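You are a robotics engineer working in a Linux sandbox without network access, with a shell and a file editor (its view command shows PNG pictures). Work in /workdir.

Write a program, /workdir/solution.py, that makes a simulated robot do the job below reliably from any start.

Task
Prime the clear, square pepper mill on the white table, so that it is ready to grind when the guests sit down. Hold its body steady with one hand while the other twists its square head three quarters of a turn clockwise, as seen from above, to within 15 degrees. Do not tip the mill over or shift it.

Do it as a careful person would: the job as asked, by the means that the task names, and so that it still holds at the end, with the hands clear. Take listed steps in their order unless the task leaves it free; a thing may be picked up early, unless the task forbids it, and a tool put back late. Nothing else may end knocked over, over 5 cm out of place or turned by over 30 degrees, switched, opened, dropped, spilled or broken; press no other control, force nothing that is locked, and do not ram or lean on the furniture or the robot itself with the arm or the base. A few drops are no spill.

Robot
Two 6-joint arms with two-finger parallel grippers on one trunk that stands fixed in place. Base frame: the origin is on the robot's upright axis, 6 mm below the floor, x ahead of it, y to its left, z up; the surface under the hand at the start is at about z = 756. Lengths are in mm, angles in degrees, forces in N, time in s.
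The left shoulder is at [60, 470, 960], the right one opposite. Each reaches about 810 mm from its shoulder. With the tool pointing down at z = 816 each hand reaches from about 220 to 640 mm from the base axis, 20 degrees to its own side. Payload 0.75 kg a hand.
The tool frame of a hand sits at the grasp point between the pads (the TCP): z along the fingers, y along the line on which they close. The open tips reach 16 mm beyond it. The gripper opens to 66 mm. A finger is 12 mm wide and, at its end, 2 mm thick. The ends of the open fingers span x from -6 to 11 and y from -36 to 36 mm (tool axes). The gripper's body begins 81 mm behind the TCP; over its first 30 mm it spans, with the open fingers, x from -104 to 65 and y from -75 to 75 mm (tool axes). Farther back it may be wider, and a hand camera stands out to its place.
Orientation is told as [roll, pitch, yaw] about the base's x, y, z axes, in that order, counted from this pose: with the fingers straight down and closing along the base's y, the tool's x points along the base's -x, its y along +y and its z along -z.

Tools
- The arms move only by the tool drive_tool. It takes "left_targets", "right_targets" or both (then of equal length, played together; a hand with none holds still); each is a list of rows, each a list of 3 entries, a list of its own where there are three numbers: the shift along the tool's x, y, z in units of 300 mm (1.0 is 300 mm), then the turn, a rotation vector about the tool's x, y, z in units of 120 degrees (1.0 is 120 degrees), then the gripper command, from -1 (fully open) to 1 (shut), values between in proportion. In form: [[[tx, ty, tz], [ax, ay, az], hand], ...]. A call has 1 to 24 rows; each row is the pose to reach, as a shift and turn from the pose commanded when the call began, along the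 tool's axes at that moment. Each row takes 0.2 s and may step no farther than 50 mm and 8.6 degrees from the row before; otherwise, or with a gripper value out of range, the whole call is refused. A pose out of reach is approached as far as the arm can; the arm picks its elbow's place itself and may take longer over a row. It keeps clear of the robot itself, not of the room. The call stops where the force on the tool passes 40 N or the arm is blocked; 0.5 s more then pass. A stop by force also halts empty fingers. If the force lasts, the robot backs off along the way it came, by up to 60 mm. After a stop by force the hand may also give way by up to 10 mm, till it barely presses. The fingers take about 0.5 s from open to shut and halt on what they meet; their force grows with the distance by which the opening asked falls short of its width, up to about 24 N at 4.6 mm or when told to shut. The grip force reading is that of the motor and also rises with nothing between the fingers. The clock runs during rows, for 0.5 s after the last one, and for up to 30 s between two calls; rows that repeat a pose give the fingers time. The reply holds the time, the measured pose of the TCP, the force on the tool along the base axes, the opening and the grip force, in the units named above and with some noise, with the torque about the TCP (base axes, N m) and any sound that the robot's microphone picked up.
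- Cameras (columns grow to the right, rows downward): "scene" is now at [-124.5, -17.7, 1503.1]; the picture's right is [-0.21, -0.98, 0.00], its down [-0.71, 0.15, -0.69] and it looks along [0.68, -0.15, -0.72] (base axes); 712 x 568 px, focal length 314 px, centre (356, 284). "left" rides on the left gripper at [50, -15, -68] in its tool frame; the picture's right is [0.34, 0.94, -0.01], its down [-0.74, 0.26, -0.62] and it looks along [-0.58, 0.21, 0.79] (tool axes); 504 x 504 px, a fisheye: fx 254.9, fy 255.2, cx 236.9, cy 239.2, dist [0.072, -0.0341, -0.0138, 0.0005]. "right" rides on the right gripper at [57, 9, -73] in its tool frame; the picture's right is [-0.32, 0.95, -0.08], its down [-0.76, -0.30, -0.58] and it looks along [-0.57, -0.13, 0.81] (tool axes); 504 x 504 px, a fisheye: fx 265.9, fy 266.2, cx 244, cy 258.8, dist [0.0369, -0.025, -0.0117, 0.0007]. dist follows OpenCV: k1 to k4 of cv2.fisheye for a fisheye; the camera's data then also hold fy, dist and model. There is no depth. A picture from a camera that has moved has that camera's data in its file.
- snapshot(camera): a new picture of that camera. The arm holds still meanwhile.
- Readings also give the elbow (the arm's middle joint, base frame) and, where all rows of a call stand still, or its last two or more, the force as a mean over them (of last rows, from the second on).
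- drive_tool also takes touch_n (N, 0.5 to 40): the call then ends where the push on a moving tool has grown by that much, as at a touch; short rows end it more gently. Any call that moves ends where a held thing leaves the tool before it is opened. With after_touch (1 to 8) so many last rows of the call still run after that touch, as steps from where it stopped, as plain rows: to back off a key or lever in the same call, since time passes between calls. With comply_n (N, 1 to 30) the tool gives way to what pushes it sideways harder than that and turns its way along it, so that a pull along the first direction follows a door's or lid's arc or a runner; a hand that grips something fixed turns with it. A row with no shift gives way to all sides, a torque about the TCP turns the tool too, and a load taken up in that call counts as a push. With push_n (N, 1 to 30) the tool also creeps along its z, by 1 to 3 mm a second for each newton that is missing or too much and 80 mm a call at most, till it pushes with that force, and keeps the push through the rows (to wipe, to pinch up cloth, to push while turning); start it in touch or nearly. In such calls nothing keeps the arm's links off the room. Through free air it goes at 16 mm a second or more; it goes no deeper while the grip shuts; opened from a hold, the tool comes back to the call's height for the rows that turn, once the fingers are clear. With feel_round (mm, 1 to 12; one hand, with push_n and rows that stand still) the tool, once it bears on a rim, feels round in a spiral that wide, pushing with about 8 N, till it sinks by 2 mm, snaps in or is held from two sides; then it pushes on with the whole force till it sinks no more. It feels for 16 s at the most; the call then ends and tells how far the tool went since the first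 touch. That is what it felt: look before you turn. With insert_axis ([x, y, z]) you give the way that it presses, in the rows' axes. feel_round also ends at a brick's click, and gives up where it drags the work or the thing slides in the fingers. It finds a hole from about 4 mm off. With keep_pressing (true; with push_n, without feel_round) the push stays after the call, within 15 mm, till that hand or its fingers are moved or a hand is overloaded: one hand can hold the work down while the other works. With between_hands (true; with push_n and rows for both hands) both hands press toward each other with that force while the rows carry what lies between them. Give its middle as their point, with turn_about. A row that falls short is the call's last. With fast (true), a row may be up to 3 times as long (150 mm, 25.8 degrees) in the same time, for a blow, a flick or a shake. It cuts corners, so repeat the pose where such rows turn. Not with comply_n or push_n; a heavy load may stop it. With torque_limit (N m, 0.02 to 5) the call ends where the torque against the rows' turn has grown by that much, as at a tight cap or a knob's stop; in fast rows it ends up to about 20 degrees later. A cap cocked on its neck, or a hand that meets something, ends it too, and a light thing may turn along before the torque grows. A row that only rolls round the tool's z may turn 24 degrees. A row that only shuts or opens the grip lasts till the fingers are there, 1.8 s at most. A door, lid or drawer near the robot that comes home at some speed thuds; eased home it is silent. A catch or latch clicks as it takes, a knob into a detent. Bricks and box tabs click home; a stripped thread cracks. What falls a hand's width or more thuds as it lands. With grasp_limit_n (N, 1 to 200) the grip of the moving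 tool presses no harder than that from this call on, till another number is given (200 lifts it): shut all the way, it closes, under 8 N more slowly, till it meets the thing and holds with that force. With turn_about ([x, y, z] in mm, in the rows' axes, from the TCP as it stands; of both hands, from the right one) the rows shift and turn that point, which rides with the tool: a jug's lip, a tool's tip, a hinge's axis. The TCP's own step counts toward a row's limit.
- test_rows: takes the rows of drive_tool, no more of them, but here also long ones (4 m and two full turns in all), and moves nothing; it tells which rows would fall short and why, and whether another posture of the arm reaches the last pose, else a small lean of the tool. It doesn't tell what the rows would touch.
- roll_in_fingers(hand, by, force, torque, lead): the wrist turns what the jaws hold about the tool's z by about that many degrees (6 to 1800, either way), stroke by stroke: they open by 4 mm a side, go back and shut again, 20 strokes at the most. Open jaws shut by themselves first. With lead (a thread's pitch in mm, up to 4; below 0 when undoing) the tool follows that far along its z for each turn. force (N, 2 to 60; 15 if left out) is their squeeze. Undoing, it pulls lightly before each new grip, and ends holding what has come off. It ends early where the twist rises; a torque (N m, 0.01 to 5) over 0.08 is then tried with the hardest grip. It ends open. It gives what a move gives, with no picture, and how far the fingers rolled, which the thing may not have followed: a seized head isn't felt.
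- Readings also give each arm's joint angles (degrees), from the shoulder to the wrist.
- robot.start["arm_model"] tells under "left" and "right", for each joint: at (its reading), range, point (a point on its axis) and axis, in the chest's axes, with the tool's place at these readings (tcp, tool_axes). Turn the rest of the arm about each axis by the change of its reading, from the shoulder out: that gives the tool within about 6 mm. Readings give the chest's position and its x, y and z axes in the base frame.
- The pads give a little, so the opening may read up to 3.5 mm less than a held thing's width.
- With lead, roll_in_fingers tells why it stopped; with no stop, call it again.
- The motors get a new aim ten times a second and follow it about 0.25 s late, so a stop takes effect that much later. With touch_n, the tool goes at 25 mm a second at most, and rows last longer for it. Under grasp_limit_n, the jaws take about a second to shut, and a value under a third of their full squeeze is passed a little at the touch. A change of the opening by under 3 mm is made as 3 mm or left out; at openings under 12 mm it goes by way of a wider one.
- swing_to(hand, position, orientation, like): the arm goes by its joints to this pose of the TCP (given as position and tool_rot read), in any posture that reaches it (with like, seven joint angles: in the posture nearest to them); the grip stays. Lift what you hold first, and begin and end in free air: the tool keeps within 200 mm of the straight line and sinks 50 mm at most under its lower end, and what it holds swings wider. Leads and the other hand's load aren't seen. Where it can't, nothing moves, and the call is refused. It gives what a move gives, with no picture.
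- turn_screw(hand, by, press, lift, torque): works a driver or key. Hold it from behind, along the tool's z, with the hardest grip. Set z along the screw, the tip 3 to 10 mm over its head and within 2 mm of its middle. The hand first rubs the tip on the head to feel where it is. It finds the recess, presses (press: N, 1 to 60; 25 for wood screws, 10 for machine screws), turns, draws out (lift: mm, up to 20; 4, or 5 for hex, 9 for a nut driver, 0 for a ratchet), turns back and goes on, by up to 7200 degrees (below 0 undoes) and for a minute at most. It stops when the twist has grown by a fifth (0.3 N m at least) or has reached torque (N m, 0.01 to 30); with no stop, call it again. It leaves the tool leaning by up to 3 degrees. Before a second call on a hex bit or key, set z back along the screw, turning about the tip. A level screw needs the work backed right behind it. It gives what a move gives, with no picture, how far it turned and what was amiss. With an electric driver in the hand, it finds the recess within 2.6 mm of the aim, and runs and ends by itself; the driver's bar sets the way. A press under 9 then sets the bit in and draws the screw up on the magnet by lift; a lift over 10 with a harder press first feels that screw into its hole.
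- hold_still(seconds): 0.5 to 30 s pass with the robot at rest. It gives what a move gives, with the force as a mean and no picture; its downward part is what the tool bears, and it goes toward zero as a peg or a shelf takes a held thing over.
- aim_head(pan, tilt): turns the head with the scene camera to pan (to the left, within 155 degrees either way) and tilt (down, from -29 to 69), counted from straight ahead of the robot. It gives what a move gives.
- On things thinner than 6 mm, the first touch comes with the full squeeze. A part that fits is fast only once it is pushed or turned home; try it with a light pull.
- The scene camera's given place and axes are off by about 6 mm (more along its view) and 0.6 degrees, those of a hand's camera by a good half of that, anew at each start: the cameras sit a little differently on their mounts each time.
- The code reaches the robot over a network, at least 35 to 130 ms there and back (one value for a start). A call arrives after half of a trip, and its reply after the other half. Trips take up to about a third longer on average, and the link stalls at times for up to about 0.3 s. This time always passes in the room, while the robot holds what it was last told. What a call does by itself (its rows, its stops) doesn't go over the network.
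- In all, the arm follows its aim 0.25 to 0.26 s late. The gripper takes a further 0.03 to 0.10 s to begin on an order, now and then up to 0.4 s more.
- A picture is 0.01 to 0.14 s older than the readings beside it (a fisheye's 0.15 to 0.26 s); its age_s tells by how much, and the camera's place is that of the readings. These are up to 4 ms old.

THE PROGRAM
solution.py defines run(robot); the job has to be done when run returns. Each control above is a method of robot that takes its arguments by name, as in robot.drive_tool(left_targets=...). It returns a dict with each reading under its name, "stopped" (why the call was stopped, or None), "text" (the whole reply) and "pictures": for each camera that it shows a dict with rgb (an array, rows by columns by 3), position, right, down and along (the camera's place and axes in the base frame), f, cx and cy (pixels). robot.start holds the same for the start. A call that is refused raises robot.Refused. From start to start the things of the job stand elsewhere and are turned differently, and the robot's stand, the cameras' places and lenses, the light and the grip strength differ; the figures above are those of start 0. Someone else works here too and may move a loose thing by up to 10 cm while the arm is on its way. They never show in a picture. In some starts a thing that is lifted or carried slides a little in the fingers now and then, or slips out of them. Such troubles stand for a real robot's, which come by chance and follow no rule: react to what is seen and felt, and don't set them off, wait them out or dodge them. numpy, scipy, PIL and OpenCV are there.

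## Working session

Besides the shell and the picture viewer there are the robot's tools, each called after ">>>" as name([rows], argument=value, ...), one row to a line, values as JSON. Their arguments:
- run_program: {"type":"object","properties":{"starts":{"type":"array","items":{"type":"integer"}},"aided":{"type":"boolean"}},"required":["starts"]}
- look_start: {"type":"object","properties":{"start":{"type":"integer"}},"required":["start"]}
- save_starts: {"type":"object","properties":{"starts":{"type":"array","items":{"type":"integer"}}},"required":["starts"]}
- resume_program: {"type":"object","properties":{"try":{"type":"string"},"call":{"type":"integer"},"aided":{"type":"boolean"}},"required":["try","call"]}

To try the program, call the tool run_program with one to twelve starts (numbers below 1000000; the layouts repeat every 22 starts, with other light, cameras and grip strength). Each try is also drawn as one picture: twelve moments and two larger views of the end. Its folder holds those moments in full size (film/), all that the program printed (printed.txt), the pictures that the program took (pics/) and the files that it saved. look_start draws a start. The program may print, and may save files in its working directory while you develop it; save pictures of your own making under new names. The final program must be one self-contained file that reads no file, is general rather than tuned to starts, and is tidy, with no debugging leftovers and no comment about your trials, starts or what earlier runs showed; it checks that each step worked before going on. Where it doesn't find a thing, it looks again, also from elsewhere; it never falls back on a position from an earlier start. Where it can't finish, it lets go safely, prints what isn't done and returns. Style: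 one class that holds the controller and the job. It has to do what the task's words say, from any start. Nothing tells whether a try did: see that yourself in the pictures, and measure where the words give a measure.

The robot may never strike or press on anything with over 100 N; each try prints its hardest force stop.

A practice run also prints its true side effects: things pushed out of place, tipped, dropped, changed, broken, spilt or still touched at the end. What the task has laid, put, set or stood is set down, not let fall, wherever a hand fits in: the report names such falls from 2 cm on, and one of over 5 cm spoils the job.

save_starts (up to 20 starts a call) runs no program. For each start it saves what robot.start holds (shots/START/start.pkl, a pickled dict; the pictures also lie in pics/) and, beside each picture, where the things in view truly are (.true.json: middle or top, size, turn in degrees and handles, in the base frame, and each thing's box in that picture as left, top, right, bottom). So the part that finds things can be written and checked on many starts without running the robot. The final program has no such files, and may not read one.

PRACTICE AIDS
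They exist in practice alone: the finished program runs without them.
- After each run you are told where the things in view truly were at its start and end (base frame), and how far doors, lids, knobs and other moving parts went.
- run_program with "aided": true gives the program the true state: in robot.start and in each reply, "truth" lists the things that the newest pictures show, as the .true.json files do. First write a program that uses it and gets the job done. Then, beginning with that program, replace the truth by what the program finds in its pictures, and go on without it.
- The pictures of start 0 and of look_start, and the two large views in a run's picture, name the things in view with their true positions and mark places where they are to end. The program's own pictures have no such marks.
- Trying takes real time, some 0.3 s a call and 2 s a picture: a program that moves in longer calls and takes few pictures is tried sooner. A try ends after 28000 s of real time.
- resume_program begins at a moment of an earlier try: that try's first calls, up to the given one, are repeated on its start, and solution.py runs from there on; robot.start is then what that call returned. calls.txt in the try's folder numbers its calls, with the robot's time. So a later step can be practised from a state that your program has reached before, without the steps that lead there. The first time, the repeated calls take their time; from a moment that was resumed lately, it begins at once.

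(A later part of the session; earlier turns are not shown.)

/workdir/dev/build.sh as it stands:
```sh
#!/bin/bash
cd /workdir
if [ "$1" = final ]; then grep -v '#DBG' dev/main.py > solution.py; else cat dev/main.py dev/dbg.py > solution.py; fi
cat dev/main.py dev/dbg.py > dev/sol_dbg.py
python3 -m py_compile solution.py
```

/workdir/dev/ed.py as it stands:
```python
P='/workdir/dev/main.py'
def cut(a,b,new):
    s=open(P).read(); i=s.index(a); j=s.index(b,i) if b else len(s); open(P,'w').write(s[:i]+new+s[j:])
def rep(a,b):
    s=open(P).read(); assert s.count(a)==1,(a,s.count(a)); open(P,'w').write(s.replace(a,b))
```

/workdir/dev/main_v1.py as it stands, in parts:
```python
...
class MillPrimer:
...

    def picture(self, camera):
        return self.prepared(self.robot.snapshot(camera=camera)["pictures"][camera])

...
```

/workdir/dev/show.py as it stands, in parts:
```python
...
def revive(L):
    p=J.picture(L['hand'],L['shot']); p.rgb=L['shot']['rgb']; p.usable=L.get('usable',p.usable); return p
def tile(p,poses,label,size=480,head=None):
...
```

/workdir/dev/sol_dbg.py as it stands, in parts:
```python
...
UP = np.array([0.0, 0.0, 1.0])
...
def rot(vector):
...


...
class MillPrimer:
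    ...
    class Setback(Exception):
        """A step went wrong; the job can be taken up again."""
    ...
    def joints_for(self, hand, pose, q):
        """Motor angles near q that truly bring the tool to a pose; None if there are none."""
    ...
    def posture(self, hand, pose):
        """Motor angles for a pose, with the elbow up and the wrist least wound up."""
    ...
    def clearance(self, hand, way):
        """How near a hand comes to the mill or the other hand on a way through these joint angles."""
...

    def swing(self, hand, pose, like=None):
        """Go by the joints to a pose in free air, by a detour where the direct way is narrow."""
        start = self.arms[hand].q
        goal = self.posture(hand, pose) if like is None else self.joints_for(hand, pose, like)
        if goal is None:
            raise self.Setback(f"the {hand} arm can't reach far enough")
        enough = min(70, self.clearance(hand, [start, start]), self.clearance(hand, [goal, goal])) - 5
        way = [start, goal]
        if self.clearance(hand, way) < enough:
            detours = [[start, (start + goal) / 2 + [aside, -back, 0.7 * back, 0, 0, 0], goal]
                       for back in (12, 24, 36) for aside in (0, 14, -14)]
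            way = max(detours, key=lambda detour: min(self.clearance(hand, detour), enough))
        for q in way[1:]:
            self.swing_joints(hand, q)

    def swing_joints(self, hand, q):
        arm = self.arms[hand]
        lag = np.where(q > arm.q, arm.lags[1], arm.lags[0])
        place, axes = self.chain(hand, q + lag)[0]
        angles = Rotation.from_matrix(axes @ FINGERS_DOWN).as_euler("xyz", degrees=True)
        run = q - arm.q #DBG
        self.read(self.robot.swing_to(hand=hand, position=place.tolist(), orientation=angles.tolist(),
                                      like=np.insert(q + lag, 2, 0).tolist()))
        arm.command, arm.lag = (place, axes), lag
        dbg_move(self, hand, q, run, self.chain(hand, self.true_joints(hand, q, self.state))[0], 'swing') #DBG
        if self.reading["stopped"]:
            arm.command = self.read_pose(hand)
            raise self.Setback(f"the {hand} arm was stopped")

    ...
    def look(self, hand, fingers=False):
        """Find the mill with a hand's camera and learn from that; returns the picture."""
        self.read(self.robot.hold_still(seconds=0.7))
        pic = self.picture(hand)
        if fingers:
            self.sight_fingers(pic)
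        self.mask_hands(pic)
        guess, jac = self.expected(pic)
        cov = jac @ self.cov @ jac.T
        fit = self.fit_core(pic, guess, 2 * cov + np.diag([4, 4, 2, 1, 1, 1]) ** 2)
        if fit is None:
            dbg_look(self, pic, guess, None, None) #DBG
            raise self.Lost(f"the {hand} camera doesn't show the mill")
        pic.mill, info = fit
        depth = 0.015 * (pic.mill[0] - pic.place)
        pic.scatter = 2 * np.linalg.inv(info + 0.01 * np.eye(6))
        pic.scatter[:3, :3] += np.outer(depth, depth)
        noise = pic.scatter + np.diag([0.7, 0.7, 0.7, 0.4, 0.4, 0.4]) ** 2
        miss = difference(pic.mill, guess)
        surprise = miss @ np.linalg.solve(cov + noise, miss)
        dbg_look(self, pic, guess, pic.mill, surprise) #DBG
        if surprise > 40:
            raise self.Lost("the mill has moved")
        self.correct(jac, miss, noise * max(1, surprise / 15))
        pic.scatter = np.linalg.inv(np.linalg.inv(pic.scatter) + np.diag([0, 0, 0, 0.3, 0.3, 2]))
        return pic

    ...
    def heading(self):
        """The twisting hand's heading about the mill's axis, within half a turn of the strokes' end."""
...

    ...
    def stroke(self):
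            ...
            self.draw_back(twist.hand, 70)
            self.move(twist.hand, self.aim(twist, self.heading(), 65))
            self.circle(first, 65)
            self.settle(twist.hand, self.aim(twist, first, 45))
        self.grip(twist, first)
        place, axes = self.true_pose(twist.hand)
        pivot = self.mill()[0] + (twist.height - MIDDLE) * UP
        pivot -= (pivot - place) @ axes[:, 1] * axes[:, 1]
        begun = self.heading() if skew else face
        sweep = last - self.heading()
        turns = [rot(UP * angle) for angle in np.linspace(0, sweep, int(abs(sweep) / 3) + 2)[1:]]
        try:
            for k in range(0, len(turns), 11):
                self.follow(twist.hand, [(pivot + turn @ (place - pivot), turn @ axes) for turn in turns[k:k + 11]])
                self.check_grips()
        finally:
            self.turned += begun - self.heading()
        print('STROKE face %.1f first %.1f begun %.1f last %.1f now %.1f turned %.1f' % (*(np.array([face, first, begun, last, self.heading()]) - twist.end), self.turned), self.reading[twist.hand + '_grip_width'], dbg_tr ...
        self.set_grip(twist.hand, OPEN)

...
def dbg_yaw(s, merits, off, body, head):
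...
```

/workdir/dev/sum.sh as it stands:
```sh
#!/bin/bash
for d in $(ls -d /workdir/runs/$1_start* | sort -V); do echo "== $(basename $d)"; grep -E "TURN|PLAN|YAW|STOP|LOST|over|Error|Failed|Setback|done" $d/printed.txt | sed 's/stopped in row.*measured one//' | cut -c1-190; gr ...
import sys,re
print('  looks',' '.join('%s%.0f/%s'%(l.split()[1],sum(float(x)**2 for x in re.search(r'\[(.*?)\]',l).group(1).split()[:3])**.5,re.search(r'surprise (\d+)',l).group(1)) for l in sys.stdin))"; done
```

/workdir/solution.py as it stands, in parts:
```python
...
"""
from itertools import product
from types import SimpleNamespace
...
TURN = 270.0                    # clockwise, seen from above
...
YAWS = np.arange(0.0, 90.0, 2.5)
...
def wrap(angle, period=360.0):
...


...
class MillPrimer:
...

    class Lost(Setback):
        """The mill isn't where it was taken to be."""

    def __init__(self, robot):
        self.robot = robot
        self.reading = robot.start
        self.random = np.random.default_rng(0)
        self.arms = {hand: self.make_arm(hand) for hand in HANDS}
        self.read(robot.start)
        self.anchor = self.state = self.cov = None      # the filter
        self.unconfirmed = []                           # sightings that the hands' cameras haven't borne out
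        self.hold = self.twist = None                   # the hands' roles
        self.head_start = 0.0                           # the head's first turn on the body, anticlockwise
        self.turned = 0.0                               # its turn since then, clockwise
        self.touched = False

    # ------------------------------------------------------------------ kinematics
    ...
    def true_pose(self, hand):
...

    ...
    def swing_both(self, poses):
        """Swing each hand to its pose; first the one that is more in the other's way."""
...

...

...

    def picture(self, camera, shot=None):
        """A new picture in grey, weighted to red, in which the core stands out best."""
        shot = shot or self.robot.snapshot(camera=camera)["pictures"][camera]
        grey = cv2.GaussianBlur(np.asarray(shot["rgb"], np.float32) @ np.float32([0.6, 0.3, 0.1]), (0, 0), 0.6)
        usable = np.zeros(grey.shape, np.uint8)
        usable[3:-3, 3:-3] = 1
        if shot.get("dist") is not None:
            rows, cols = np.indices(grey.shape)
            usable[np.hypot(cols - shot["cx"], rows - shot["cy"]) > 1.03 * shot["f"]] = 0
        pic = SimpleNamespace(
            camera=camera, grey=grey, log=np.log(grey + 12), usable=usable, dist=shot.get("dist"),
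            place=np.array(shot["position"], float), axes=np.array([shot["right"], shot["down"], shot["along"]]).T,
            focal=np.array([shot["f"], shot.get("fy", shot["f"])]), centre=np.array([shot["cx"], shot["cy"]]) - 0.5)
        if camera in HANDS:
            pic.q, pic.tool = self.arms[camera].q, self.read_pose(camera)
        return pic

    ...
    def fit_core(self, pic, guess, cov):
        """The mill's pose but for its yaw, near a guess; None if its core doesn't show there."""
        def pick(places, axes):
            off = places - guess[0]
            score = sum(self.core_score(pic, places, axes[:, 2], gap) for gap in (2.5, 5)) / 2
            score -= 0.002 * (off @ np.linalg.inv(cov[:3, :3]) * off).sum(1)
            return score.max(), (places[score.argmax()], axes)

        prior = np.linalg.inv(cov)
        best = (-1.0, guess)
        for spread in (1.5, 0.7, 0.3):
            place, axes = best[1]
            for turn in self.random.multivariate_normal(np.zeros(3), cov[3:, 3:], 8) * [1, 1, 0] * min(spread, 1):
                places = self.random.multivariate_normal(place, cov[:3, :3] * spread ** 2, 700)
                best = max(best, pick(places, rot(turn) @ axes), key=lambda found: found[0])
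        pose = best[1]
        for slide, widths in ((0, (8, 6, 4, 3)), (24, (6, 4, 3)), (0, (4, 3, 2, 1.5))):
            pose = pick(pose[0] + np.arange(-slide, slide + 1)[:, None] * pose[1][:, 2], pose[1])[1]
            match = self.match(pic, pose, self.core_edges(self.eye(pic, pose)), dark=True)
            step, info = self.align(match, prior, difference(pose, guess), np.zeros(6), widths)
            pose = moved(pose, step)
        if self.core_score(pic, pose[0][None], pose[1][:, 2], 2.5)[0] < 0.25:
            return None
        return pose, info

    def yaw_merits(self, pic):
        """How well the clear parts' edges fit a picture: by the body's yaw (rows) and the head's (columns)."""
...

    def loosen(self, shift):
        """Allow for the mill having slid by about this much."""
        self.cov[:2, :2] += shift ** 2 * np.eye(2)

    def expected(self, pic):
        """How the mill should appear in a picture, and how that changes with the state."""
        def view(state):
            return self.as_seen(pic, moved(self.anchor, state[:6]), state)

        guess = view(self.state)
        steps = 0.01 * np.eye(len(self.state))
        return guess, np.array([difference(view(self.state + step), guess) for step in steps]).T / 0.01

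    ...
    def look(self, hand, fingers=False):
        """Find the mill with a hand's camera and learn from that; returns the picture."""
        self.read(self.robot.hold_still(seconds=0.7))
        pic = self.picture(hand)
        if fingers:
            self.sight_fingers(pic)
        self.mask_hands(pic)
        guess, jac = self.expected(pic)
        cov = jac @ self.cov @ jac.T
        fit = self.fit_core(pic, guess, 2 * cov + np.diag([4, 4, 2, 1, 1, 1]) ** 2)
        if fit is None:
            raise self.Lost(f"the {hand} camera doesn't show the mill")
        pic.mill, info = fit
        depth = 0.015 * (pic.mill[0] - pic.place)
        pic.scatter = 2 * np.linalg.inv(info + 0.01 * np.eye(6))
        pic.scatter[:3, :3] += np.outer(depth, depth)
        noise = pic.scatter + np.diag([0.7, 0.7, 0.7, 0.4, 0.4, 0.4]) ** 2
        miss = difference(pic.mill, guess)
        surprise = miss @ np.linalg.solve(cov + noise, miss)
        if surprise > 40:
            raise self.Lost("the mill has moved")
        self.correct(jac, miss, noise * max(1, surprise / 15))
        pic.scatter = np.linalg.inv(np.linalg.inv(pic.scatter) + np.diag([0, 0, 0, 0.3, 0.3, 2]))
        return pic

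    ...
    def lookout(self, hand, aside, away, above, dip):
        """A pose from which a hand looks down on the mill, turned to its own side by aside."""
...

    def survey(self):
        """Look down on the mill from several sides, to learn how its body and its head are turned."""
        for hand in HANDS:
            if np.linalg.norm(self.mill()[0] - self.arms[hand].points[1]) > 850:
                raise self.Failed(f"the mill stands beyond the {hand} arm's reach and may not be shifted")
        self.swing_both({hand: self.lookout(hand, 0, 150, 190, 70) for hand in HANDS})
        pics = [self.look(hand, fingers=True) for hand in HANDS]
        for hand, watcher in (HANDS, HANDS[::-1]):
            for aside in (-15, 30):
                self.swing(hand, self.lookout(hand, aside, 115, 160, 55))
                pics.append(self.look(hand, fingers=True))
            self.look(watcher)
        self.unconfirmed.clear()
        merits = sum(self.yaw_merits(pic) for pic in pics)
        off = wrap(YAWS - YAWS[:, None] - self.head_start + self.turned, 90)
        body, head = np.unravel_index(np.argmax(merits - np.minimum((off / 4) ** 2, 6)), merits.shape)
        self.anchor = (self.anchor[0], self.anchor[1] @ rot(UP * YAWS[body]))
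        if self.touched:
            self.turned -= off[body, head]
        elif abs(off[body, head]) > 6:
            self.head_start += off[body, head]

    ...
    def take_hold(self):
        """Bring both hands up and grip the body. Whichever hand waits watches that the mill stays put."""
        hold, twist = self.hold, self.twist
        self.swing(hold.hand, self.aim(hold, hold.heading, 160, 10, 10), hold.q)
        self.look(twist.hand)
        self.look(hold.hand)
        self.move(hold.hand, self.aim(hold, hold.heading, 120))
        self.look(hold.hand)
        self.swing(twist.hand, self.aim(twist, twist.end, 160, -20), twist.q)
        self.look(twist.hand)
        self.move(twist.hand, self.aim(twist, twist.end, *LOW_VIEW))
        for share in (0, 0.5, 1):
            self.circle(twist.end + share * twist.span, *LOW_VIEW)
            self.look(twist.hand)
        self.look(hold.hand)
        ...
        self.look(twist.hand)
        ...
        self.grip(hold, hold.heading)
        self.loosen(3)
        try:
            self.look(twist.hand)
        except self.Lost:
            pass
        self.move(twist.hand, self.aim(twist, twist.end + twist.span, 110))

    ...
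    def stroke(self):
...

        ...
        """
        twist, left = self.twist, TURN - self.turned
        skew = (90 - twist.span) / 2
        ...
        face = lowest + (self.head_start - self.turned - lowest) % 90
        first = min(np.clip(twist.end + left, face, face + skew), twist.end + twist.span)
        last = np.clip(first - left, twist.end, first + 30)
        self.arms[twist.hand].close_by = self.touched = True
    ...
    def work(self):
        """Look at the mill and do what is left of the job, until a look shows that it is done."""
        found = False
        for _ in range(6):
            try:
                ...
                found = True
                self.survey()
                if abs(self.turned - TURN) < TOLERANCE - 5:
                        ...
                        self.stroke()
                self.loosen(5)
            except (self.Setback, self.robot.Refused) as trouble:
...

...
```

```bash
cd /workdir/dev && python3 - <<'EOF'
from ed import *
cut('    def swing(self','    def swing_joints(self','''    def swing(self, hand, pose, like=None):
        """Go by the joints to a pose in free air, by a detour where the direct way is narrow or refused."""
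        arm = self.arms[hand]
        goal = self.posture(hand, pose) if like is None else self.joints_for(hand, pose, like)
        if goal is None:
            raise self.Setback(f"the {hand} arm can't reach far enough")
        enough = min(70, self.clearance(hand, [arm.q, arm.q]), self.clearance(hand, [goal, goal])) - 5
        ways = [[goal]] + [[(arm.q + goal) / 2 + [aside, -back, 0.7 * back, 0, 0, 0], goal]
                           for back in (12, 24, 36) for aside in (0, 14, -14)]
        while ways:
            gaps = [min(self.clearance(hand, [arm.q] + way), enough) for way in ways]
            if max(gaps) < min(enough, 35):
                break
            try:
                for q in ways.pop(np.argmax(gaps)):
                    self.swing_joints(hand, q)
                return
            except self.robot.Refused:
                print('REFUSED swing', hand, arm.q, q) #DBG
                continue
        raise self.Setback(f"the {hand} arm finds no free way")

''')
rep('''        begun = self.heading() if skew else face
        sweep = last - self.heading()
        turns = [rot(UP * angle) for angle in np.linspace(0, sweep, int(abs(sweep) / 3) + 2)[1:]]
''','''        begun = self.heading()
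        turns = [rot(UP * angle) for angle in np.linspace(0, last - begun, int(abs(last - begun) / 3) + 2)[1:]]
''')
rep('if surprise > 40:','if surprise > 30:')
EOF
cd ..; sed -i 's/TURN|PLAN/TURN|REFUSED|SHORT|INJECT|primed|PLAN/' dev/sum.sh; grep -E "^ look" runs/011*/printed.txt runs/009*/printed.txt | awk '{print $NF, $1, $3, $4}' | sort -n | head -24 | sed 's/runs.//; s/.printed.txt://' | paste - - -
```

```text
0.23 009_start19 r #19	0.24 009_start13 r #17	0.26 009_start13 r #15
0.34 009_start11 r #11	0.34 009_start11 r #16	0.34 011_start30 r #19
0.35 009_start19 r #15	0.35 009_start19 r #17	0.35 011_start39 r #19
0.36 009_start16 l #12	0.36 009_start5 r #14	0.36 009_start7 r #19
0.36 011_start29 r #19	0.36 011_start30 r #13	0.36 011_start36 r #24
0.36 011_start42 r #14	0.37 009_start5 r #19	0.37 009_start8 r #13
0.37 011_start27 r #14	0.37 011_start27 r #19	0.37 011_start36 r #21
0.38 009_start11 r #18	0.38 009_start8 r #19	0.38 011_start30 r #12
```

```bash
cd /workdir && cat dev/main.py dev/dbg.py > dev/sol_dbg.py && python3 dev/show.py 011_start36:21,24 011_start30:13 009_start11:11,16 011_start27:14
```

```text
(no output)
```

View /workdir/dev/v.png

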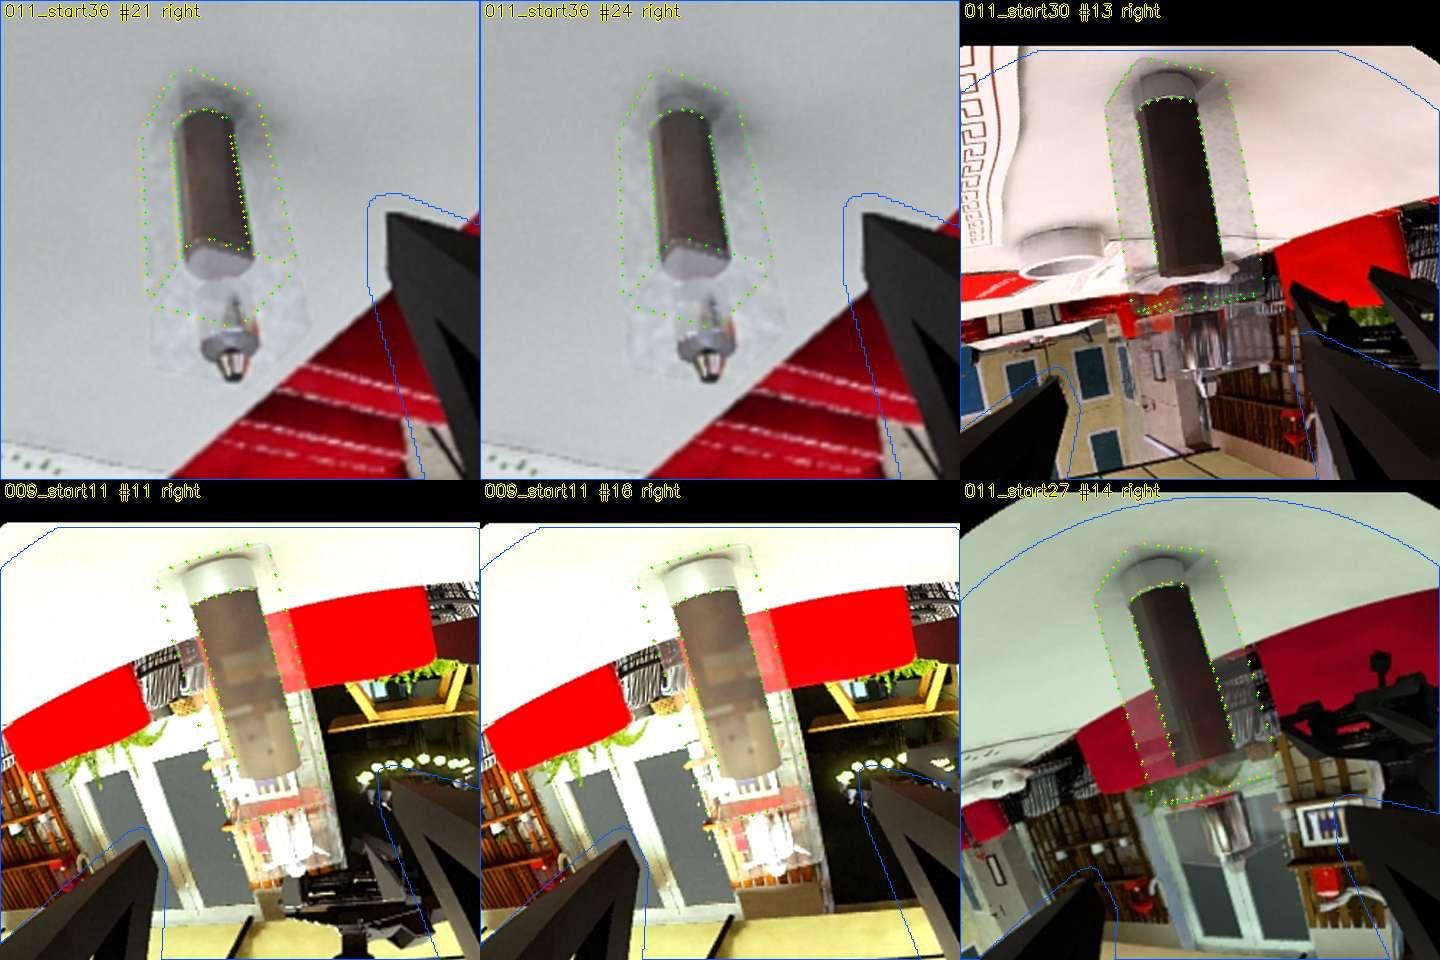

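```bash
cd /workdir && for d in runs/011_start{25,27,29,30,31,34,35,36,38,39,41}; do grep -m1 -B1 -A1 " grip " $d/printed.txt | sed -E 's/.*(MILL \[[^]]*\] yaw [^ ]* tilt [0-9]*).*/\1/; s/.*miss (\[.{17}).*(surprise.*)/\1] \2/' | paste - - -; done
```

```text
MILL [475, 9, 820] yaw -65.0 tilt 0	MILL [473, 8, 820] yaw -65.0 tilt 0	[ -1.8  -1.2  -0.2] surprise 0 core 0.39 0.39
MILL [397, 151, 816] yaw 25.0 tilt 0	MILL [398, 152, 817] yaw 25.0 tilt 0	[  0.6  -0.9   0.2] surprise 0 core 0.37 0.37
MILL [537, 9, 818] yaw 109.0 tilt 0	MILL [537, 9, 818] yaw 109.0 tilt 0	[ -0.4   1.9  -0.9] surprise 1 core 0.39 0.36
MILL [424, -132, 810] yaw 82.0 tilt 0	MILL [424, -132, 811] yaw 81.0 tilt 0	[  0.1  -0.6   0.3] surprise 0 core 0.42 0.34
MILL [468, -4, 811] yaw 77.0 tilt 0	MILL [468, -4, 811] yaw 77.0 tilt 0	[ -0.8  -0.0   0.3] surprise 0 core 0.56 0.54
MILL [510, 94, 820] yaw 75.0 tilt 0	MILL [509, 94, 820] yaw 75.0 tilt 0	[ -1.2   0.0   0.2] surprise 0 core 0.55 0.52
MILL [351, -11, 804] yaw -93.0 tilt 0	MILL [350, -11, 805] yaw -93.0 tilt 0	[ -1.4   3.5  -2.5] surprise 2 core 0.45 0.39
MILL [537, -14, 817] yaw -171.0 tilt 0	MILL [537, -14, 817] yaw -171.0 tilt 0	[ -0.2   1.1  -0.2] surprise 0 core 0.43 0.38
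MILL [348, 7, 817] yaw -170.0 tilt 0	MILL [349, 8, 817] yaw -170.0 tilt 0	[  1.6  -1.4   1.4] surprise 1 core 0.47 0.44
MILL [573, 33, 819] yaw 18.0 tilt 0	MILL [575, 33, 819] yaw 18.0 tilt 0	[  1.8  -2.7   1.8] surprise 5 core 0.42 0.35
MILL [334, -74, 802] yaw 84.0 tilt 0	MILL [335, -74, 803] yaw 84.0 tilt 0	[ -0.0   0.4  -0.6] surprise 0 core 0.43 0.39
```

```bash
cd /workdir/dev && python3 - <<'EOF'
from ed import *
rep('''    class Lost(Setback):
        """The mill isn't where it was taken to be."""

''','')
rep('''raise self.Lost(f"the {hand} camera''','''raise self.Setback(f"the {hand} camera''')
rep('''raise self.Lost("the mill has moved")''','''raise self.Setback("the mill isn't where it was expected")''')
rep('''        self.loosen(3)
        try:
            self.look(twist.hand)
        except self.Lost:
            pass
''','''        self.loosen(3 * self.true_pose(hold.hand)[1][:, 1])
        with suppress(self.Setback):        # the core may not show against the holding hand
            self.look(twist.hand)
''')
rep('from itertools import product','from contextlib import suppress\nfrom itertools import product')
cut('    def loosen(self','    def expected(self','''    def loosen(self, *shifts):
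        """Allow for the mill having slid by about these shifts, either way."""
        for shift in shifts:
            self.cov[:3, :3] += np.outer(shift, shift)

''')
rep('self.loosen(5)','self.loosen([5, 0, 0], [0, 5, 0])')
rep('2.5)[0] < 0.25','2.5)[0] < 0.2')
rep('''    def survey(self):
        """Look down on the mill from several sides, to learn how its body and its head are turned."""''','''    def survey(self, veer):
        """Look down on the mill from several sides, varied by veer, to learn how its body and head are turned."""''')
rep('self.lookout(hand, 0, 150, 190, 70)','self.lookout(hand, veer, 150, 190, 70)')
rep('self.lookout(hand, aside, 115, 160, 55)','self.lookout(hand, veer + aside, 115, 160, 55)')
cut('''        merits = sum(self.yaw_merits''','''        self.anchor = (self.anchor[0], self.anchor[1] @ rot(UP * YAWS[body]))''','''        off = wrap(YAWS - YAWS[:, None] - self.head_start + self.turned, 90)
        merits = sum(self.yaw_merits(pic) for pic in pics) - np.minimum((off / 4) ** 2, 6)
        body, head = np.unravel_index(merits.argmax(), merits.shape)
        dbg_yaw(self, merits + np.minimum((off / 4) ** 2, 6), off, body, head) #DBG
        if merits.max() - merits[np.abs(wrap(YAWS - YAWS[body], 90)) > 12].max() < 3:
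            raise self.Setback("the mill's faces don't show clearly")
''')
rep('''        found = False
        for _ in range(6):''','''        found, setbacks = False, 0
        for _ in range(7):''')
rep('self.survey()','self.survey(8 * (setbacks % 3))')
rep('''                found = False
        raise''','''                found, setbacks = False, setbacks + 1
        raise''')
EOF
cd .. && bash dev/build.sh && cat >> solution.py <<'EOF'

Base = MillPrimer
class MillPrimer(Base):
    """fault injection, chosen by the layout"""
    FAULTS = {512: ('look', 4, [60, 50]), 426: ('look', 10, [-12, 8]), 452: ('look', 17, [15, -5]), 507: ('stroke', 8), 418: ('reckon', 25), 457: ('reckon', -22), 445: ('look', 1, [70, -70])}
    def __init__(s, robot):
        super().__init__(robot); s.n = s.k = 0; s.fault = None
    def look(s, hand, fingers=False):
        if s.fault is None:
            s.fault = s.FAULTS.get(int([t for t in s.reading['truth'] if t['name'] == 'pepper mill'][0]['centre'][0]), ('none',))
        s.n += 1
        if s.fault[:2] == ('look', s.n):
            print('INJECT', s.fault); s.anchor = (s.anchor[0] + [*s.fault[2], 0], s.anchor[1])
        return super().look(hand, fingers)
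    def check_grips(s):
        s.k += 1
        if s.fault == ('stroke', s.k): print('INJECT', s.fault); raise s.Setback('injected')
        super().check_grips()
    def stroke(s):
        global TURN
        if s.fault[0] == 'reckon': TURN = 270 - s.fault[1]
        super().stroke()
        if s.fault[0] == 'reckon' and abs(s.turned - TURN) <= 4:
            print('INJECT', s.fault); s.turned = TURN = 270; s.fault = ('none',)
EOF
```

```text
(no output)
```

>>> run_program(starts=[22,23,26,28,33,37,40,42], aided=true)

```text
start 22: the program ran to its end; ended at 205 s after 135 calls; force stops 0; side effects: none; picture: runs/012_start22/film.png
truly, at the start (base frame, mm): pepper mill middle [512.0, 25.0, 819.0], turned 96.0 degrees; pepper mill head middle [512.0, 25.0, 899.0], turned to -0.0 degrees (shut 0.0, open 360.0)
truly, at the end (base frame, mm): pepper mill middle [512.0, 25.0, 819.0], turned 96.0 degrees; pepper mill head middle [512.0, 25.0, 899.0], turned to 270.8 degrees (shut 0.0, open 360.0); napkin middle [490.0, -470.0, 778.0], its own corners [[534.0, -562.0, 790.0], [434.0, -554.0, 782.0], [435.0, -550.0, 797.0], [515.0, -564.0, 797.0]], 18% lying open; square plate middle [487.0, -472.0, 770.0], turned -3.0 degrees; paper place mat middle [531.0, -448.0, 758.0], its own corners [[279.0, -581.0, 758.0], [730.0, -631.0, 759.0], [776.0, -319.0, 759.0], [325.0, -268.0, 758.0]], 100% lying open
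truly, parts that move: pepper mill head turns from 0 (shut) to 360 (open) degrees: -0 at the start, -0 to 270.8 on the way, 270.8 at the end

start 23: the program ran to its end; ended at 197 s after 121 calls; force stops 0; side effects: none; picture: runs/012_start23/film.png
truly, at the start (base frame, mm): pepper mill middle [426.0, 120.0, 815.0], turned -98.0 degrees; pepper mill head middle [426.0, 120.0, 895.0], turned to -0.0 degrees (shut 0.0, open 360.0); napkin middle [429.0, -309.0, 774.0], its own corners [[489.0, -392.0, 787.0], [388.0, -402.0, 778.0], [389.0, -398.0, 794.0], [470.0, -397.0, 793.0]], 18% lying open; square plate middle [426.0, -311.0, 766.0], turned 8.0 degrees
truly, at the end (base frame, mm): pepper mill middle [426.0, 118.0, 815.0], turned -98.0 degrees; pepper mill head middle [426.0, 118.0, 895.0], turned to 270.1 degrees (shut 0.0, open 360.0); napkin middle [429.0, -309.0, 774.0], its own corners [[489.0, -392.0, 787.0], [388.0, -402.0, 778.0], [389.0, -398.0, 794.0], [470.0, -397.0, 793.0]], 18% lying open; square plate middle [426.0, -311.0, 766.0], turned 8.0 degrees; paper place mat middle [465.0, -279.0, 754.0], its own corners [[241.0, -457.0, 755.0], [693.0, -424.0, 755.0], [682.0, -108.0, 756.0], [230.0, -141.0, 755.0]], 100% lying open
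truly, parts that move: pepper mill head turns from 0 (shut) to 360 (open) degrees: -0 at the start, -0.3 to 270.1 on the way, 270.1 at the end

start 26: the program ran to its end; ended at 262 s after 172 calls; force stops 0; side effects: none; picture: runs/012_start26/film.png
truly, at the start (base frame, mm): pepper mill middle [452.0, 38.0, 803.0], turned 172.0 degrees; pepper mill head middle [452.0, 38.0, 883.0], turned to -0.0 degrees (shut 0.0, open 360.0)
truly, at the end (base frame, mm): pepper mill middle [454.0, 37.0, 803.0], turned 171.0 degrees; pepper mill head middle [454.0, 37.0, 883.0], turned to 270.2 degrees (shut 0.0, open 360.0); napkin middle [492.0, -339.0, 762.0], its own corners [[556.0, -420.0, 774.0], [456.0, -434.0, 766.0], [457.0, -430.0, 782.0], [537.0, -426.0, 781.0]], 18% lying open; square plate middle [490.0, -342.0, 754.0], turned 10.0 degrees; paper place mat middle [527.0, -308.0, 742.0], its own corners [[312.0, -495.0, 742.0], [762.0, -444.0, 743.0], [737.0, -128.0, 744.0], [287.0, -179.0, 743.0]], 100% lying open
truly, parts that move: pepper mill head turns from 0 (shut) to 360 (open) degrees: -0 at the start, -0 to 270.2 on the way, 270.2 at the end

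start 28: the program ran to its end; ended at 298 s after 190 calls; force stops 0; side effects: none; picture: runs/012_start28/film.png
truly, at the start (base frame, mm): pepper mill middle [507.0, 12.0, 815.0], turned -174.0 degrees; pepper mill head middle [507.0, 12.0, 894.0], turned to 0.0 degrees (shut 0.0, open 360.0)
truly, at the end (base frame, mm): pepper mill middle [509.0, 12.0, 815.0], turned -173.0 degrees; pepper mill head middle [509.0, 12.0, 894.0], turned to 270.0 degrees (shut 0.0, open 360.0)
truly, parts that move: pepper mill head turns from 0 (shut) to 360 (open) degrees: 0 at the start, 0 to 270 on the way, 270 at the end

start 33: the program ran to its end; ended at 302 s after 187 calls; force stops 0; side effects: none; picture: runs/012_start33/film.png
truly, at the start (base frame, mm): pepper mill middle [418.0, 5.0, 805.0], turned 169.0 degrees; pepper mill head middle [418.0, 5.0, 885.0], turned to -0.0 degrees (shut 0.0, open 360.0)
truly, at the end (base frame, mm): pepper mill middle [416.0, 5.0, 805.0], turned 170.0 degrees; pepper mill head middle [416.0, 5.0, 885.0], turned to 270.5 degrees (shut 0.0, open 360.0); napkin middle [549.0, -403.0, 763.0], its own corners [[611.0, -484.0, 776.0], [511.0, -497.0, 768.0], [512.0, -493.0, 783.0], [592.0, -490.0, 783.0]], 18% lying open; square plate middle [546.0, -406.0, 755.0], turned 9.0 degrees
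truly, parts that move: pepper mill head turns from 0 (shut) to 360 (open) degrees: -0 at the start, -0.1 to 270.5 on the way, 270.5 at the end

start 37: the program ran to its end; ended at 303 s after 194 calls; force stops 0; side effects: none; picture: runs/012_start37/film.png
truly, at the start (base frame, mm): pepper mill middle [457.0, 25.0, 809.0], turned 4.0 degrees; pepper mill head middle [457.0, 25.0, 889.0], turned to 0.0 degrees (shut 0.0, open 360.0)
truly, at the end (base frame, mm): pepper mill middle [459.0, 25.0, 809.0], turned 4.0 degrees; pepper mill head middle [459.0, 25.0, 889.0], turned to 269.7 degrees (shut 0.0, open 360.0); napkin middle [589.0, -271.0, 768.0], its own corners [[642.0, -358.0, 781.0], [541.0, -360.0, 773.0], [542.0, -356.0, 788.0], [623.0, -362.0, 787.0]], 18% lying open
truly, parts that move: pepper mill head turns from 0 (shut) to 360 (open) degrees: 0 at the start, -0.1 to 289.9 on the way, 269.7 at the end

start 40: the program ran to its end; ended at 187 s after 118 calls; force stops 0; side effects: none; picture: runs/012_start40/film.png
truly, at the start (base frame, mm): pepper mill middle [445.0, 7.0, 815.0], turned -94.0 degrees; pepper mill head middle [445.0, 7.0, 895.0], turned to -0.0 degrees (shut 0.0, open 360.0)
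truly, at the end (base frame, mm): pepper mill middle [447.0, 6.0, 815.0], turned -94.0 degrees; pepper mill head middle [447.0, 6.0, 895.0], turned to 273.0 degrees (shut 0.0, open 360.0)
truly, parts that move: pepper mill head turns from 0 (shut) to 360 (open) degrees: -0 at the start, -0 to 273 on the way, 273 at the end

start 42: the program ran to its end; ended at 187 s after 120 calls; force stops 0; side effects: none; picture: runs/012_start42/film.png
truly, at the start (base frame, mm): pepper mill middle [414.0, -18.0, 819.0], turned -80.0 degrees; pepper mill head middle [414.0, -18.0, 899.0], turned to -0.0 degrees (shut 0.0, open 360.0)
truly, at the end (base frame, mm): pepper mill middle [413.0, -18.0, 819.0], turned -81.0 degrees; pepper mill head middle [413.0, -18.0, 899.0], turned to 271.1 degrees (shut 0.0, open 360.0)
truly, parts that move: pepper mill head turns from 0 (shut) to 360 (open) degrees: -0 at the start, -0 to 271.1 on the way, 271.1 at the end
```

```bash
cd /workdir && bash dev/build.sh final && bash dev/sum.sh 012 | sed -E 's/ \| free body [0-9.]* off/ free/; s/ q \[[^]]*\]//; s/ MILL \[[^]]*\]//' | cut -c1-260; grep STROKE runs/012_start{23,40}/printed.txt -h
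```

```text
== 012_start22
INJECT ('look', 4, [60, 50])
 look l #4 LOST 0.00 -0.00
Starting over: the left camera doesn't show the mill.
YAW body 5.0 off 0.0 margin 45.1 free 0.0 gain 0.0 | reckoned 0.0 yaw 96.0 tilt 0 head -0.0
PLAN cost 3.12 hold left hd -85 dip 8/82/5 ease 69 | twist dip 15 span 90 end 5 (0) ease 35 bend -23 gap 28
YAW body 2.5 off 0.3 margin 17.7 free 0.3 gain 0.0 | reckoned 270.3 yaw 96.0 tilt 0 head 270.8
The mill is primed: its head is turned 270 degrees clockwise.
  looks l24/1 r26/1 l10/2 l22/1 r29/1 l8/2 l7/2 r1/0 r2/0 r1/0 l1/0 r0/0 l4/1 l0/0 r3/1 r1/0 r1/1 r1/1 l1/0 r1/0 l1/1 r1/0 l2/0 r2/1 l1/0 l1/1 r2/0 r1/1 r1/0 l1/0
== 012_start23
YAW body 82.5 off 0.0 margin 37.0 free 0.0 gain 0.0 | reckoned 0.0 yaw -98.0 tilt 0 head -0.0
PLAN cost 2.29 hold right hd 82 dip 8/82/5 ease 46 | twist dip 15 span 90 end -98 (0) ease 171 bend -47 gap 28
INJECT ('look', 10, [-12, 8])
YAW body 82.5 off 0.2 margin 35.4 free 0.2 gain 0.0 | reckoned 270.2 yaw -98.0 tilt 0 head 270.1
The mill is primed: its head is turned 270 degrees clockwise.
  looks l21/1 r22/1 l2/0 l7/2 r2/0 r3/0 r5/2 l4/0 l3/0 r11/5 r11/22 l11/16 l2/3 l4/2 l5/6 r6/6 l3/1 r7/8 l1/0 l16/11 r4/5 l4/5 l2/3 r4/4 r2/4 r2/5 l1/1
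== 012_start26
YAW body 82.5 off 0.0 margin 35.6 free 0.0 gain 0.0 | reckoned 0.0 yaw 172.0 tilt 0 head -0.0
PLAN cost 2.35 hold right hd 82 dip 8/82/5 ease 67 | twist dip 15 span 90 end -98 (0) ease 109 bend -37 gap 28
INJECT ('look', 17, [15, -5])
Starting over: the mill isn't where it was expected.
YAW body 82.5 off 0.0 margin 33.2 free 0.0 gain 0.0 | reckoned 0.0 yaw 172.0 tilt 0 head -0.0
PLAN cost 2.36 hold right hd 82 dip 8/82/5 ease 64 | twist dip 15 span 90 end -98 (0) ease 108 bend -37 gap 28
YAW body 82.5 off -0.2 margin 36.1 free -0.2 gain 0.0 | reckoned 269.8 yaw 171.0 tilt 0 head 270.2
The mill is primed: its head is turned 270 degrees clockwise.
  looks l41/8 r36/2 l5/2 l6/2 r2/1 r6/1 r6/2 l1/0 l1/0 r6/2 r3/1 l8/6 l1/1 l6/5 l1/0 r2/0 l15/37 l36/7 r48/4 l4/2 l4/1 r8/2 r11/5 r4/1 l1/0 l0/0 r3/1 r1/0 l9/8 l2/1 l6/7 l1/1 r1/0 l0/0 r2/1 l1/0 l4/0 r5/2 l2/1 l2/1 r4/1 r2/1 r1/1 l1/0
== 012_start28
YAW body 5.0 off 0.0 margin 24.0 free 0.0 gain 0.0 | reckoned 0.0 yaw -174.0 tilt 0 head 0.0
PLAN cost 2.86 hold left hd -85 dip 8/82/5 ease 64 | twist dip 15 span 90 end 5 (0) ease 47 bend -25 gap 28
INJECT ('stroke', 8)
Starting over: injected.
YAW body 7.5 off -1.3 margin 34.0 free -1.3 gain 0.0 | reckoned 156.2 yaw -174.0 tilt 0 head 157.1
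PLAN cost 2.96 hold left hd -82 dip 8/82/5 ease 71 | twist dip 15 span 90 end 8 (0) ease 40 bend -25 gap 28
YAW body 7.5 off -0.1 margin 36.1 free -0.1 gain 0.0 | reckoned 269.9 yaw -173.0 tilt 0 head 270.0
The mill is primed: its head is turned 270 degrees clockwise.
  looks l16/4 r26/1 l3/1 l4/1 r5/0 r11/4 r3/1 l1/0 r1/0 l10/3 l1/1 r9/2 r2/0 r4/3 r3/4 l1/1 r2/1 l2/2 r1/0 l9/3 r23/1 l3/1 l4/1 r3/0 r11/5 r3/1 l0/0 r2/0 l7/2 l2/1 r8/2 r2/0 r4/3 r3/2 l1/0 r4/2 l2/2 r4/1 l2/0 r3/1 l1/0 l2/1 r3/0 r4/2 r1/0 l2/0
== 012_start33
YAW body 80.0 off 0.0 margin 31.0 free 2.5 gain 0.0 | reckoned 0.0 yaw 169.0 tilt 0 head -0.0
PLAN cost 2.23 hold left hd -100 dip 22/66/5 ease 104 | twist dip 15 span 90 end 10 (20) ease 118 bend -40 gap 30
INJECT ('reckon', 25)
YAW body 80.0 off 25.0 margin 48.9 free 25.0 gain 0.0 | reckoned 270.0 yaw 169.0 tilt 0 head 245.1
PLAN cost 2.20 hold right hd 80 dip 8/82/5 ease 108 | twist dip 15 span 90 end -100 (0) ease 123 bend -41 gap 28
YAW body 80.0 off -0.0 margin 44.3 free -0.0 gain 0.0 | reckoned 270.0 yaw 170.0 tilt 0 head 270.5
The mill is primed: its head is turned 270 degrees clockwise.
  looks l43/4 r25/3 l6/1 l6/2 r8/1 r4/1 r7/3 l1/0 r1/0 l1/0 l2/1 r7/2 r3/1 r2/1 r1/1 l1/0 r1/2 l1/0 r1/0 l3/0 r5/2 l1/1 l1/0 r5/1 r2/1 r0/0 l1/0 l0/0 r3/1 r1/2 l1/1 l1/0 l2/1 l1/1 r1/1 l1/1 r2/1 l1/0 l1/0 r3/0 l1/0 l1/0 r4/1 r1/0 r1/0 l1/0
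== 012_start37
YAW body 5.0 off 0.0 margin 38.1 free 0.0 gain 0.0 | reckoned 0.0 yaw 4.0 tilt 0 head 0.0
PLAN cost 2.38 hold right hd 95 dip 22/66/5 ease 78 | twist dip 15 span 90 end -105 (70) ease 85 bend -38 gap 30
INJECT ('reckon', -22)
YAW body 2.5 off -20.0 margin 51.2 free -20.0 gain 0.0 | reckoned 270.0 yaw 4.0 tilt 0 head 289.5
PLAN cost 2.36 hold right hd 93 dip 8/82/5 ease 64 | twist dip 15 span 90 end -87 (0) ease 103 bend -38 gap 28
YAW body 2.5 off -0.2 margin 39.0 free -0.2 gain 0.0 | reckoned 269.8 yaw 4.0 tilt 0 head 269.7
The mill is primed: its head is turned 270 degrees clockwise.
  looks l26/2 r11/0 l5/1 l5/2 r2/0 r6/2 r3/1 l2/0 l1/0 r2/1 r1/0 l2/0 l1/0 l1/0 l1/0 r0/0 l1/0 r2/1 l2/0 l3/0 r2/2 l1/0 l1/0 r1/0 r1/0 r1/0 l1/0 l1/0 r2/1 r1/0 l2/0 l1/0 l0/0 l1/0 r1/0 l0/0 r2/1 l0/0 l1/0 r1/1 l1/0 l1/1 r1/0 r1/0 r1/0 l1/0
== 012_start40
INJECT ('look', 1, [70, -70])
YAW body 85.0 off -2.5 margin 31.5 free -2.5 gain 0.0 | reckoned 0.0 yaw -94.0 tilt 0 head -0.0
PLAN cost 2.37 hold right hd 85 dip 8/82/5 ease 103 | twist dip 15 span 90 end -95 (0) ease 103 bend -32 gap 27
YAW body 85.0 off -2.6 margin 42.9 free -2.6 gain 0.0 | reckoned 269.9 yaw -94.0 tilt 0 head 273.0
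The mill is primed: its head is turned 272 degrees clockwise.
  looks l103/24 r74/13 l19/24 l18/17 r6/2 r5/1 r7/3 l1/2 l1/2 r6/1 r3/1 l4/2 l5/5 l3/3 l3/4 r2/0 l2/1 r1/0 l1/1 l4/0 r1/1 l4/1 l2/0 r1/0 r1/1 r1/0 l2/0
== 012_start42
YAW body 7.5 off 0.0 margin 22.6 free -2.5 gain 0.1 | reckoned 0.0 yaw -80.0 tilt 0 head -0.0
PLAN cost 2.28 hold left hd -83 dip 8/82/5 ease 105 | twist dip 15 span 90 end 7 (0) ease 130 bend -37 gap 27
YAW body 7.5 off -0.4 margin 25.1 free -0.4 gain 0.0 | reckoned 269.6 yaw -81.0 tilt 0 head 271.1
The mill is primed: its head is turned 270 degrees clockwise.
  looks l30/2 r23/1 l4/2 l8/2 r3/1 r11/3 r5/1 l1/0 r3/0 l9/3 l1/0 r10/2 r0/0 r3/2 r2/2 l1/0 r1/0 l1/0 r1/1 l4/0 r3/1 l2/0 l2/0 r2/0 r4/2 r1/0 l2/0
STROKE face 90.0 first 90.0 begun 89.9 last 0.0 now -0.4 turned 90.3 49.2 MILL [426, 120, 816] yaw -98.0 tilt 1 head 90.0
STROKE face 89.7 first 89.7 begun 89.7 last 0.0 now -0.2 turned 180.2 49.2 MILL [426, 120, 816] yaw -98.0 tilt 1 head 179.9
STROKE face 89.8 first 89.8 begun 89.6 last 0.0 now -0.4 turned 270.2 49.2 MILL [427, 119, 816] yaw -98.0 tilt 1 head 270.0
STROKE face 90.0 first 90.0 begun 90.3 last 0.0 now -0.2 turned 90.5 49.3 MILL [447, 6, 815] yaw -94.0 tilt 0 head 92.3
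STROKE face 89.5 first 89.5 begun 89.8 last 0.0 now -0.3 turned 180.6 49.3 MILL [447, 6, 815] yaw -94.0 tilt 1 head 183.2
STROKE face 89.4 first 89.4 begun 89.4 last 0.0 now 0.1 turned 269.9 49.4 MILL [447, 6, 815] yaw -94.0 tilt 1 head 273.0
```

```bash
cd /workdir/dev && python3 - <<'EOF'
from ed import *
rep('if surprise > 30:','if surprise > 20 + 10 * self.setbacks:')
rep('''        self.touched = False
''','''        self.touched = False                            # whether a hand has been at the head
        self.setbacks = 0
''')
rep('''    def survey(self, veer):
        """Look down on the mill from several sides, varied by veer, to learn how its body and head are turned."""''','''    def survey(self):
        """Look down on the mill from several sides, to learn how its body and its head are turned."""''')
rep('''        self.swing_both({hand: self.lookout(hand, veer''','''        veer = 8 * (self.setbacks % 3)      # other views after a setback
        self.swing_both({hand: self.lookout(hand, veer''')
rep('self.survey(8 * (setbacks % 3))','self.survey()')
rep('found, setbacks = False, 0','found = False')
rep('''                found, setbacks = False, setbacks + 1
''','''                self.setbacks += 1
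                found = False
''')
rep('''            try:
                for q in ways.pop(np.argmax(gaps)):
                    self.swing_joints(hand, q)
                return
            except self.robot.Refused:
                print('REFUSED swing', hand, arm.q, q) #DBG
                continue
''','''            with suppress(self.robot.Refused):
                for q in ways.pop(np.argmax(gaps)):
                    self.swing_joints(hand, q)
                return
            print('REFUSED swing', hand, arm.q, q) #DBG
''')
rep('''    def picture(self, camera, shot=None):''','''    def picture(self, camera):''')
rep('shot = shot or self.robot','shot = self.robot')
rep('''twist, left = self.twist, TURN - self.turned''','''twist, to_go = self.twist, TURN - self.turned''')
rep('np.clip(twist.end + left,','np.clip(twist.end + to_go,')
rep('np.clip(first - left,','np.clip(first - to_go,')
EOF
sed -i "s/p=J.picture(L\['hand'\],L\['shot'\])/J.robot.snapshot=lambda camera:dict(pictures={camera:L['shot']}); p=J.picture(L['hand'])/" show.py
cd .. && bash dev/build.sh final && wc solution.py && awk 'length>120' solution.py; python3 -m pyflakes solution.py 2>&1 | head; grep -n -i "dbg\|print" solution.py; sed -n '208,335p' solution.py
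```

```text
  950  5888 49037 solution.py
python3.13: No module named pyflakes
929:                print(f"Starting over: {trouble}.")
937:            print(f"The mill is primed: its head is turned {self.turned:.0f} degrees clockwise.")
939:            print(f"Not done: {trouble}. The head is turned {self.turned:.0f} of {TURN:.0f} degrees.")
946:                print(f"The hands aren't clear yet: {trouble}.")
        for part in self.hand_parts(hand):
            corners = part.reshape(2, 2, 2, 3)
            counts = [int(np.abs(np.diff(corners, axis=k)).max() / spacing) + 2 for k in range(3)]
            blends = [np.linspace([1, 0], [0, 1], n) for n in counts]
            clouds.append(np.einsum("ai,bj,ck,ijkx->abcx", *blends, corners).reshape(-1, 3))
        return np.concatenate(clouds)

    # ---------------------------------------------------------------------- motion

    def send(self, hand, poses):
        """Command a series of poses, in as many rows and calls as that takes; False after a stop."""
        arm = self.arms[hand]
        way, last = [], arm.command
        for pose in poses:
            step = difference(pose, last)
            n = int(max(np.linalg.norm(step[:3]) / 48, np.linalg.norm(step[3:]) / 8.3)) + 1
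            way += [moved(last, step * k / n) for k in range(1, n + 1)]
            last = pose
        for first in range(0, len(way), 24):
            part = way[first:first + 24]
            axes = arm.command[1]
            steps = [difference(pose, arm.command) for pose in part]
            rows = [[(s[:3] @ axes / 300).tolist(), (s[3:] @ axes / 120).tolist(), arm.grip] for s in steps]
            self.read(self.robot.drive_tool(**{hand + "_targets": rows}))
            arm.command = part[-1]
            if not self.reading["stopped"] and "out of reach" in self.reading["text"]:
                arm.command = self.chain(hand, arm.q + arm.lag)[0]
                raise self.Setback(f"the {hand} arm fell short")
            if self.reading["stopped"]:
                arm.command = self.read_pose(hand)
                return False
        return True

    def follow(self, hand, poses, retries=8):
        """Take the true tool through poses, leading each joint by what its friction holds back."""
        arm = self.arms[hand]
        q, commands, run = arm.q, [], np.zeros(6)
        for pose in poses:
            goal = self.joints_for(hand, pose, q)
            if goal is None:
                raise self.Setback(f"the {hand} arm can't reach far enough")
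            step, q = goal - q, goal
            run = np.where(run * step > 0, run + step, step)
            edge = np.where(step > 0, arm.lags[1], arm.lags[0])
            arm.lag = arm.lag + (edge - arm.lag) * np.minimum(1, np.abs(step) / 0.08)
            commands.append(self.chain(hand, q + arm.lag)[0])
        if not self.send(hand, commands + commands[-1:]):
            # Only in a stretched arm does friction alone read as a force that stops it.
            if not retries or self.slack(hand, arm.q) > 60:
                raise self.Setback(f"the {hand} arm was stopped")
            here = np.argmin([np.linalg.norm(difference(pose, self.true_pose(hand))) for pose in poses])
            self.follow(hand, poses[here + 1:] or poses[-1:], retries - 1)
            return
        if arm.grip == OPEN:
            for joint in np.flatnonzero(np.abs(run) > 0.15):
                arm.lags[int(run[joint] > 0), joint] += 0.4 * np.clip(q[joint] - arm.q[joint], -0.6, 0.6)

    def move(self, hand, goal, stride=15.0):
        """Go straight to a pose."""
        start = self.true_pose(hand)
        step = difference(goal, start)
        n = int(max(np.linalg.norm(step[:3]) / stride, np.linalg.norm(step[3:]) / 4)) + 1
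        self.follow(hand, [moved(start, step * k / n) for k in range(1, n + 1)])

    def settle(self, hand, goal, stride=15.0):
        """Go to a pose and trim what is left of the error."""
        for _ in range(4):
            self.move(hand, goal, stride)
            error = np.abs(difference(goal, self.true_pose(hand))[:3] @ goal[1])
            if np.all(error < [2.5, 1.5, 3]):
                return
        if np.any(error > [9, 5, 9]):
            raise self.Setback(f"the {hand} hand doesn't get to its place")

    def clearance(self, hand, way):
        """How near a hand comes to the mill or the other hand on a way through these joint angles."""
        def points(name, qs):
            cloud = self.hand_cloud(name, 25)
            return np.concatenate([cloud @ axes.T + place for (place, axes), _, _ in
                                   (self.chain(name, q) for q in qs)])

        other = HANDS[hand == "left"]
        swept = points(hand, np.linspace(way[:-1], way[1:], 9).reshape(-1, 6))
        gap = cKDTree(points(other, [self.arms[other].q])).query(swept, distance_upper_bound=100)[0].min()
        if self.anchor is None:
            return gap
        x, y, z = (swept - self.mill()[0]).T
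        return min(gap, np.hypot(np.maximum(np.hypot(x, y) - 35, 0), np.maximum(z + MIDDLE - KNOB_TOP, 0)).min())

    def swing(self, hand, pose, like=None):
        """Go by the joints to a pose in free air, by a detour where the direct way is narrow or refused."""
        arm = self.arms[hand]
        goal = self.posture(hand, pose) if like is None else self.joints_for(hand, pose, like)
        if goal is None:
            raise self.Setback(f"the {hand} arm can't reach far enough")
        enough = min(70, self.clearance(hand, [arm.q, arm.q]), self.clearance(hand, [goal, goal])) - 5
        ways = [[goal]] + [[(arm.q + goal) / 2 + [aside, -back, 0.7 * back, 0, 0, 0], goal]
                           for back in (12, 24, 36) for aside in (0, 14, -14)]
        while ways:
            gaps = [min(self.clearance(hand, [arm.q] + way), enough) for way in ways]
            if max(gaps) < min(enough, 35):
                break
            with suppress(self.robot.Refused):
                for q in ways.pop(np.argmax(gaps)):
                    self.swing_joints(hand, q)
                return
        raise self.Setback(f"the {hand} arm finds no free way")

    def swing_joints(self, hand, q):
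        arm = self.arms[hand]
        lag = np.where(q > arm.q, arm.lags[1], arm.lags[0])
        place, axes = self.chain(hand, q + lag)[0]
        angles = Rotation.from_matrix(axes @ FINGERS_DOWN).as_euler("xyz", degrees=True)
        self.read(self.robot.swing_to(hand=hand, position=place.tolist(), orientation=angles.tolist(),
                                      like=np.insert(q + lag, 2, 0).tolist()))
        arm.command, arm.lag = (place, axes), lag
        if self.reading["stopped"]:
            arm.command = self.read_pose(hand)
            raise self.Setback(f"the {hand} arm was stopped")

    def swing_both(self, poses):
        """Swing each hand to its pose; first the one that is more in the other's way."""
        def room(hand):
            return np.linalg.norm((self.true_pose(hand)[0] - poses[HANDS[hand == "left"]][0])[:2])

        for hand in sorted(HANDS, key=room):
            self.swing(hand, poses[hand])
```

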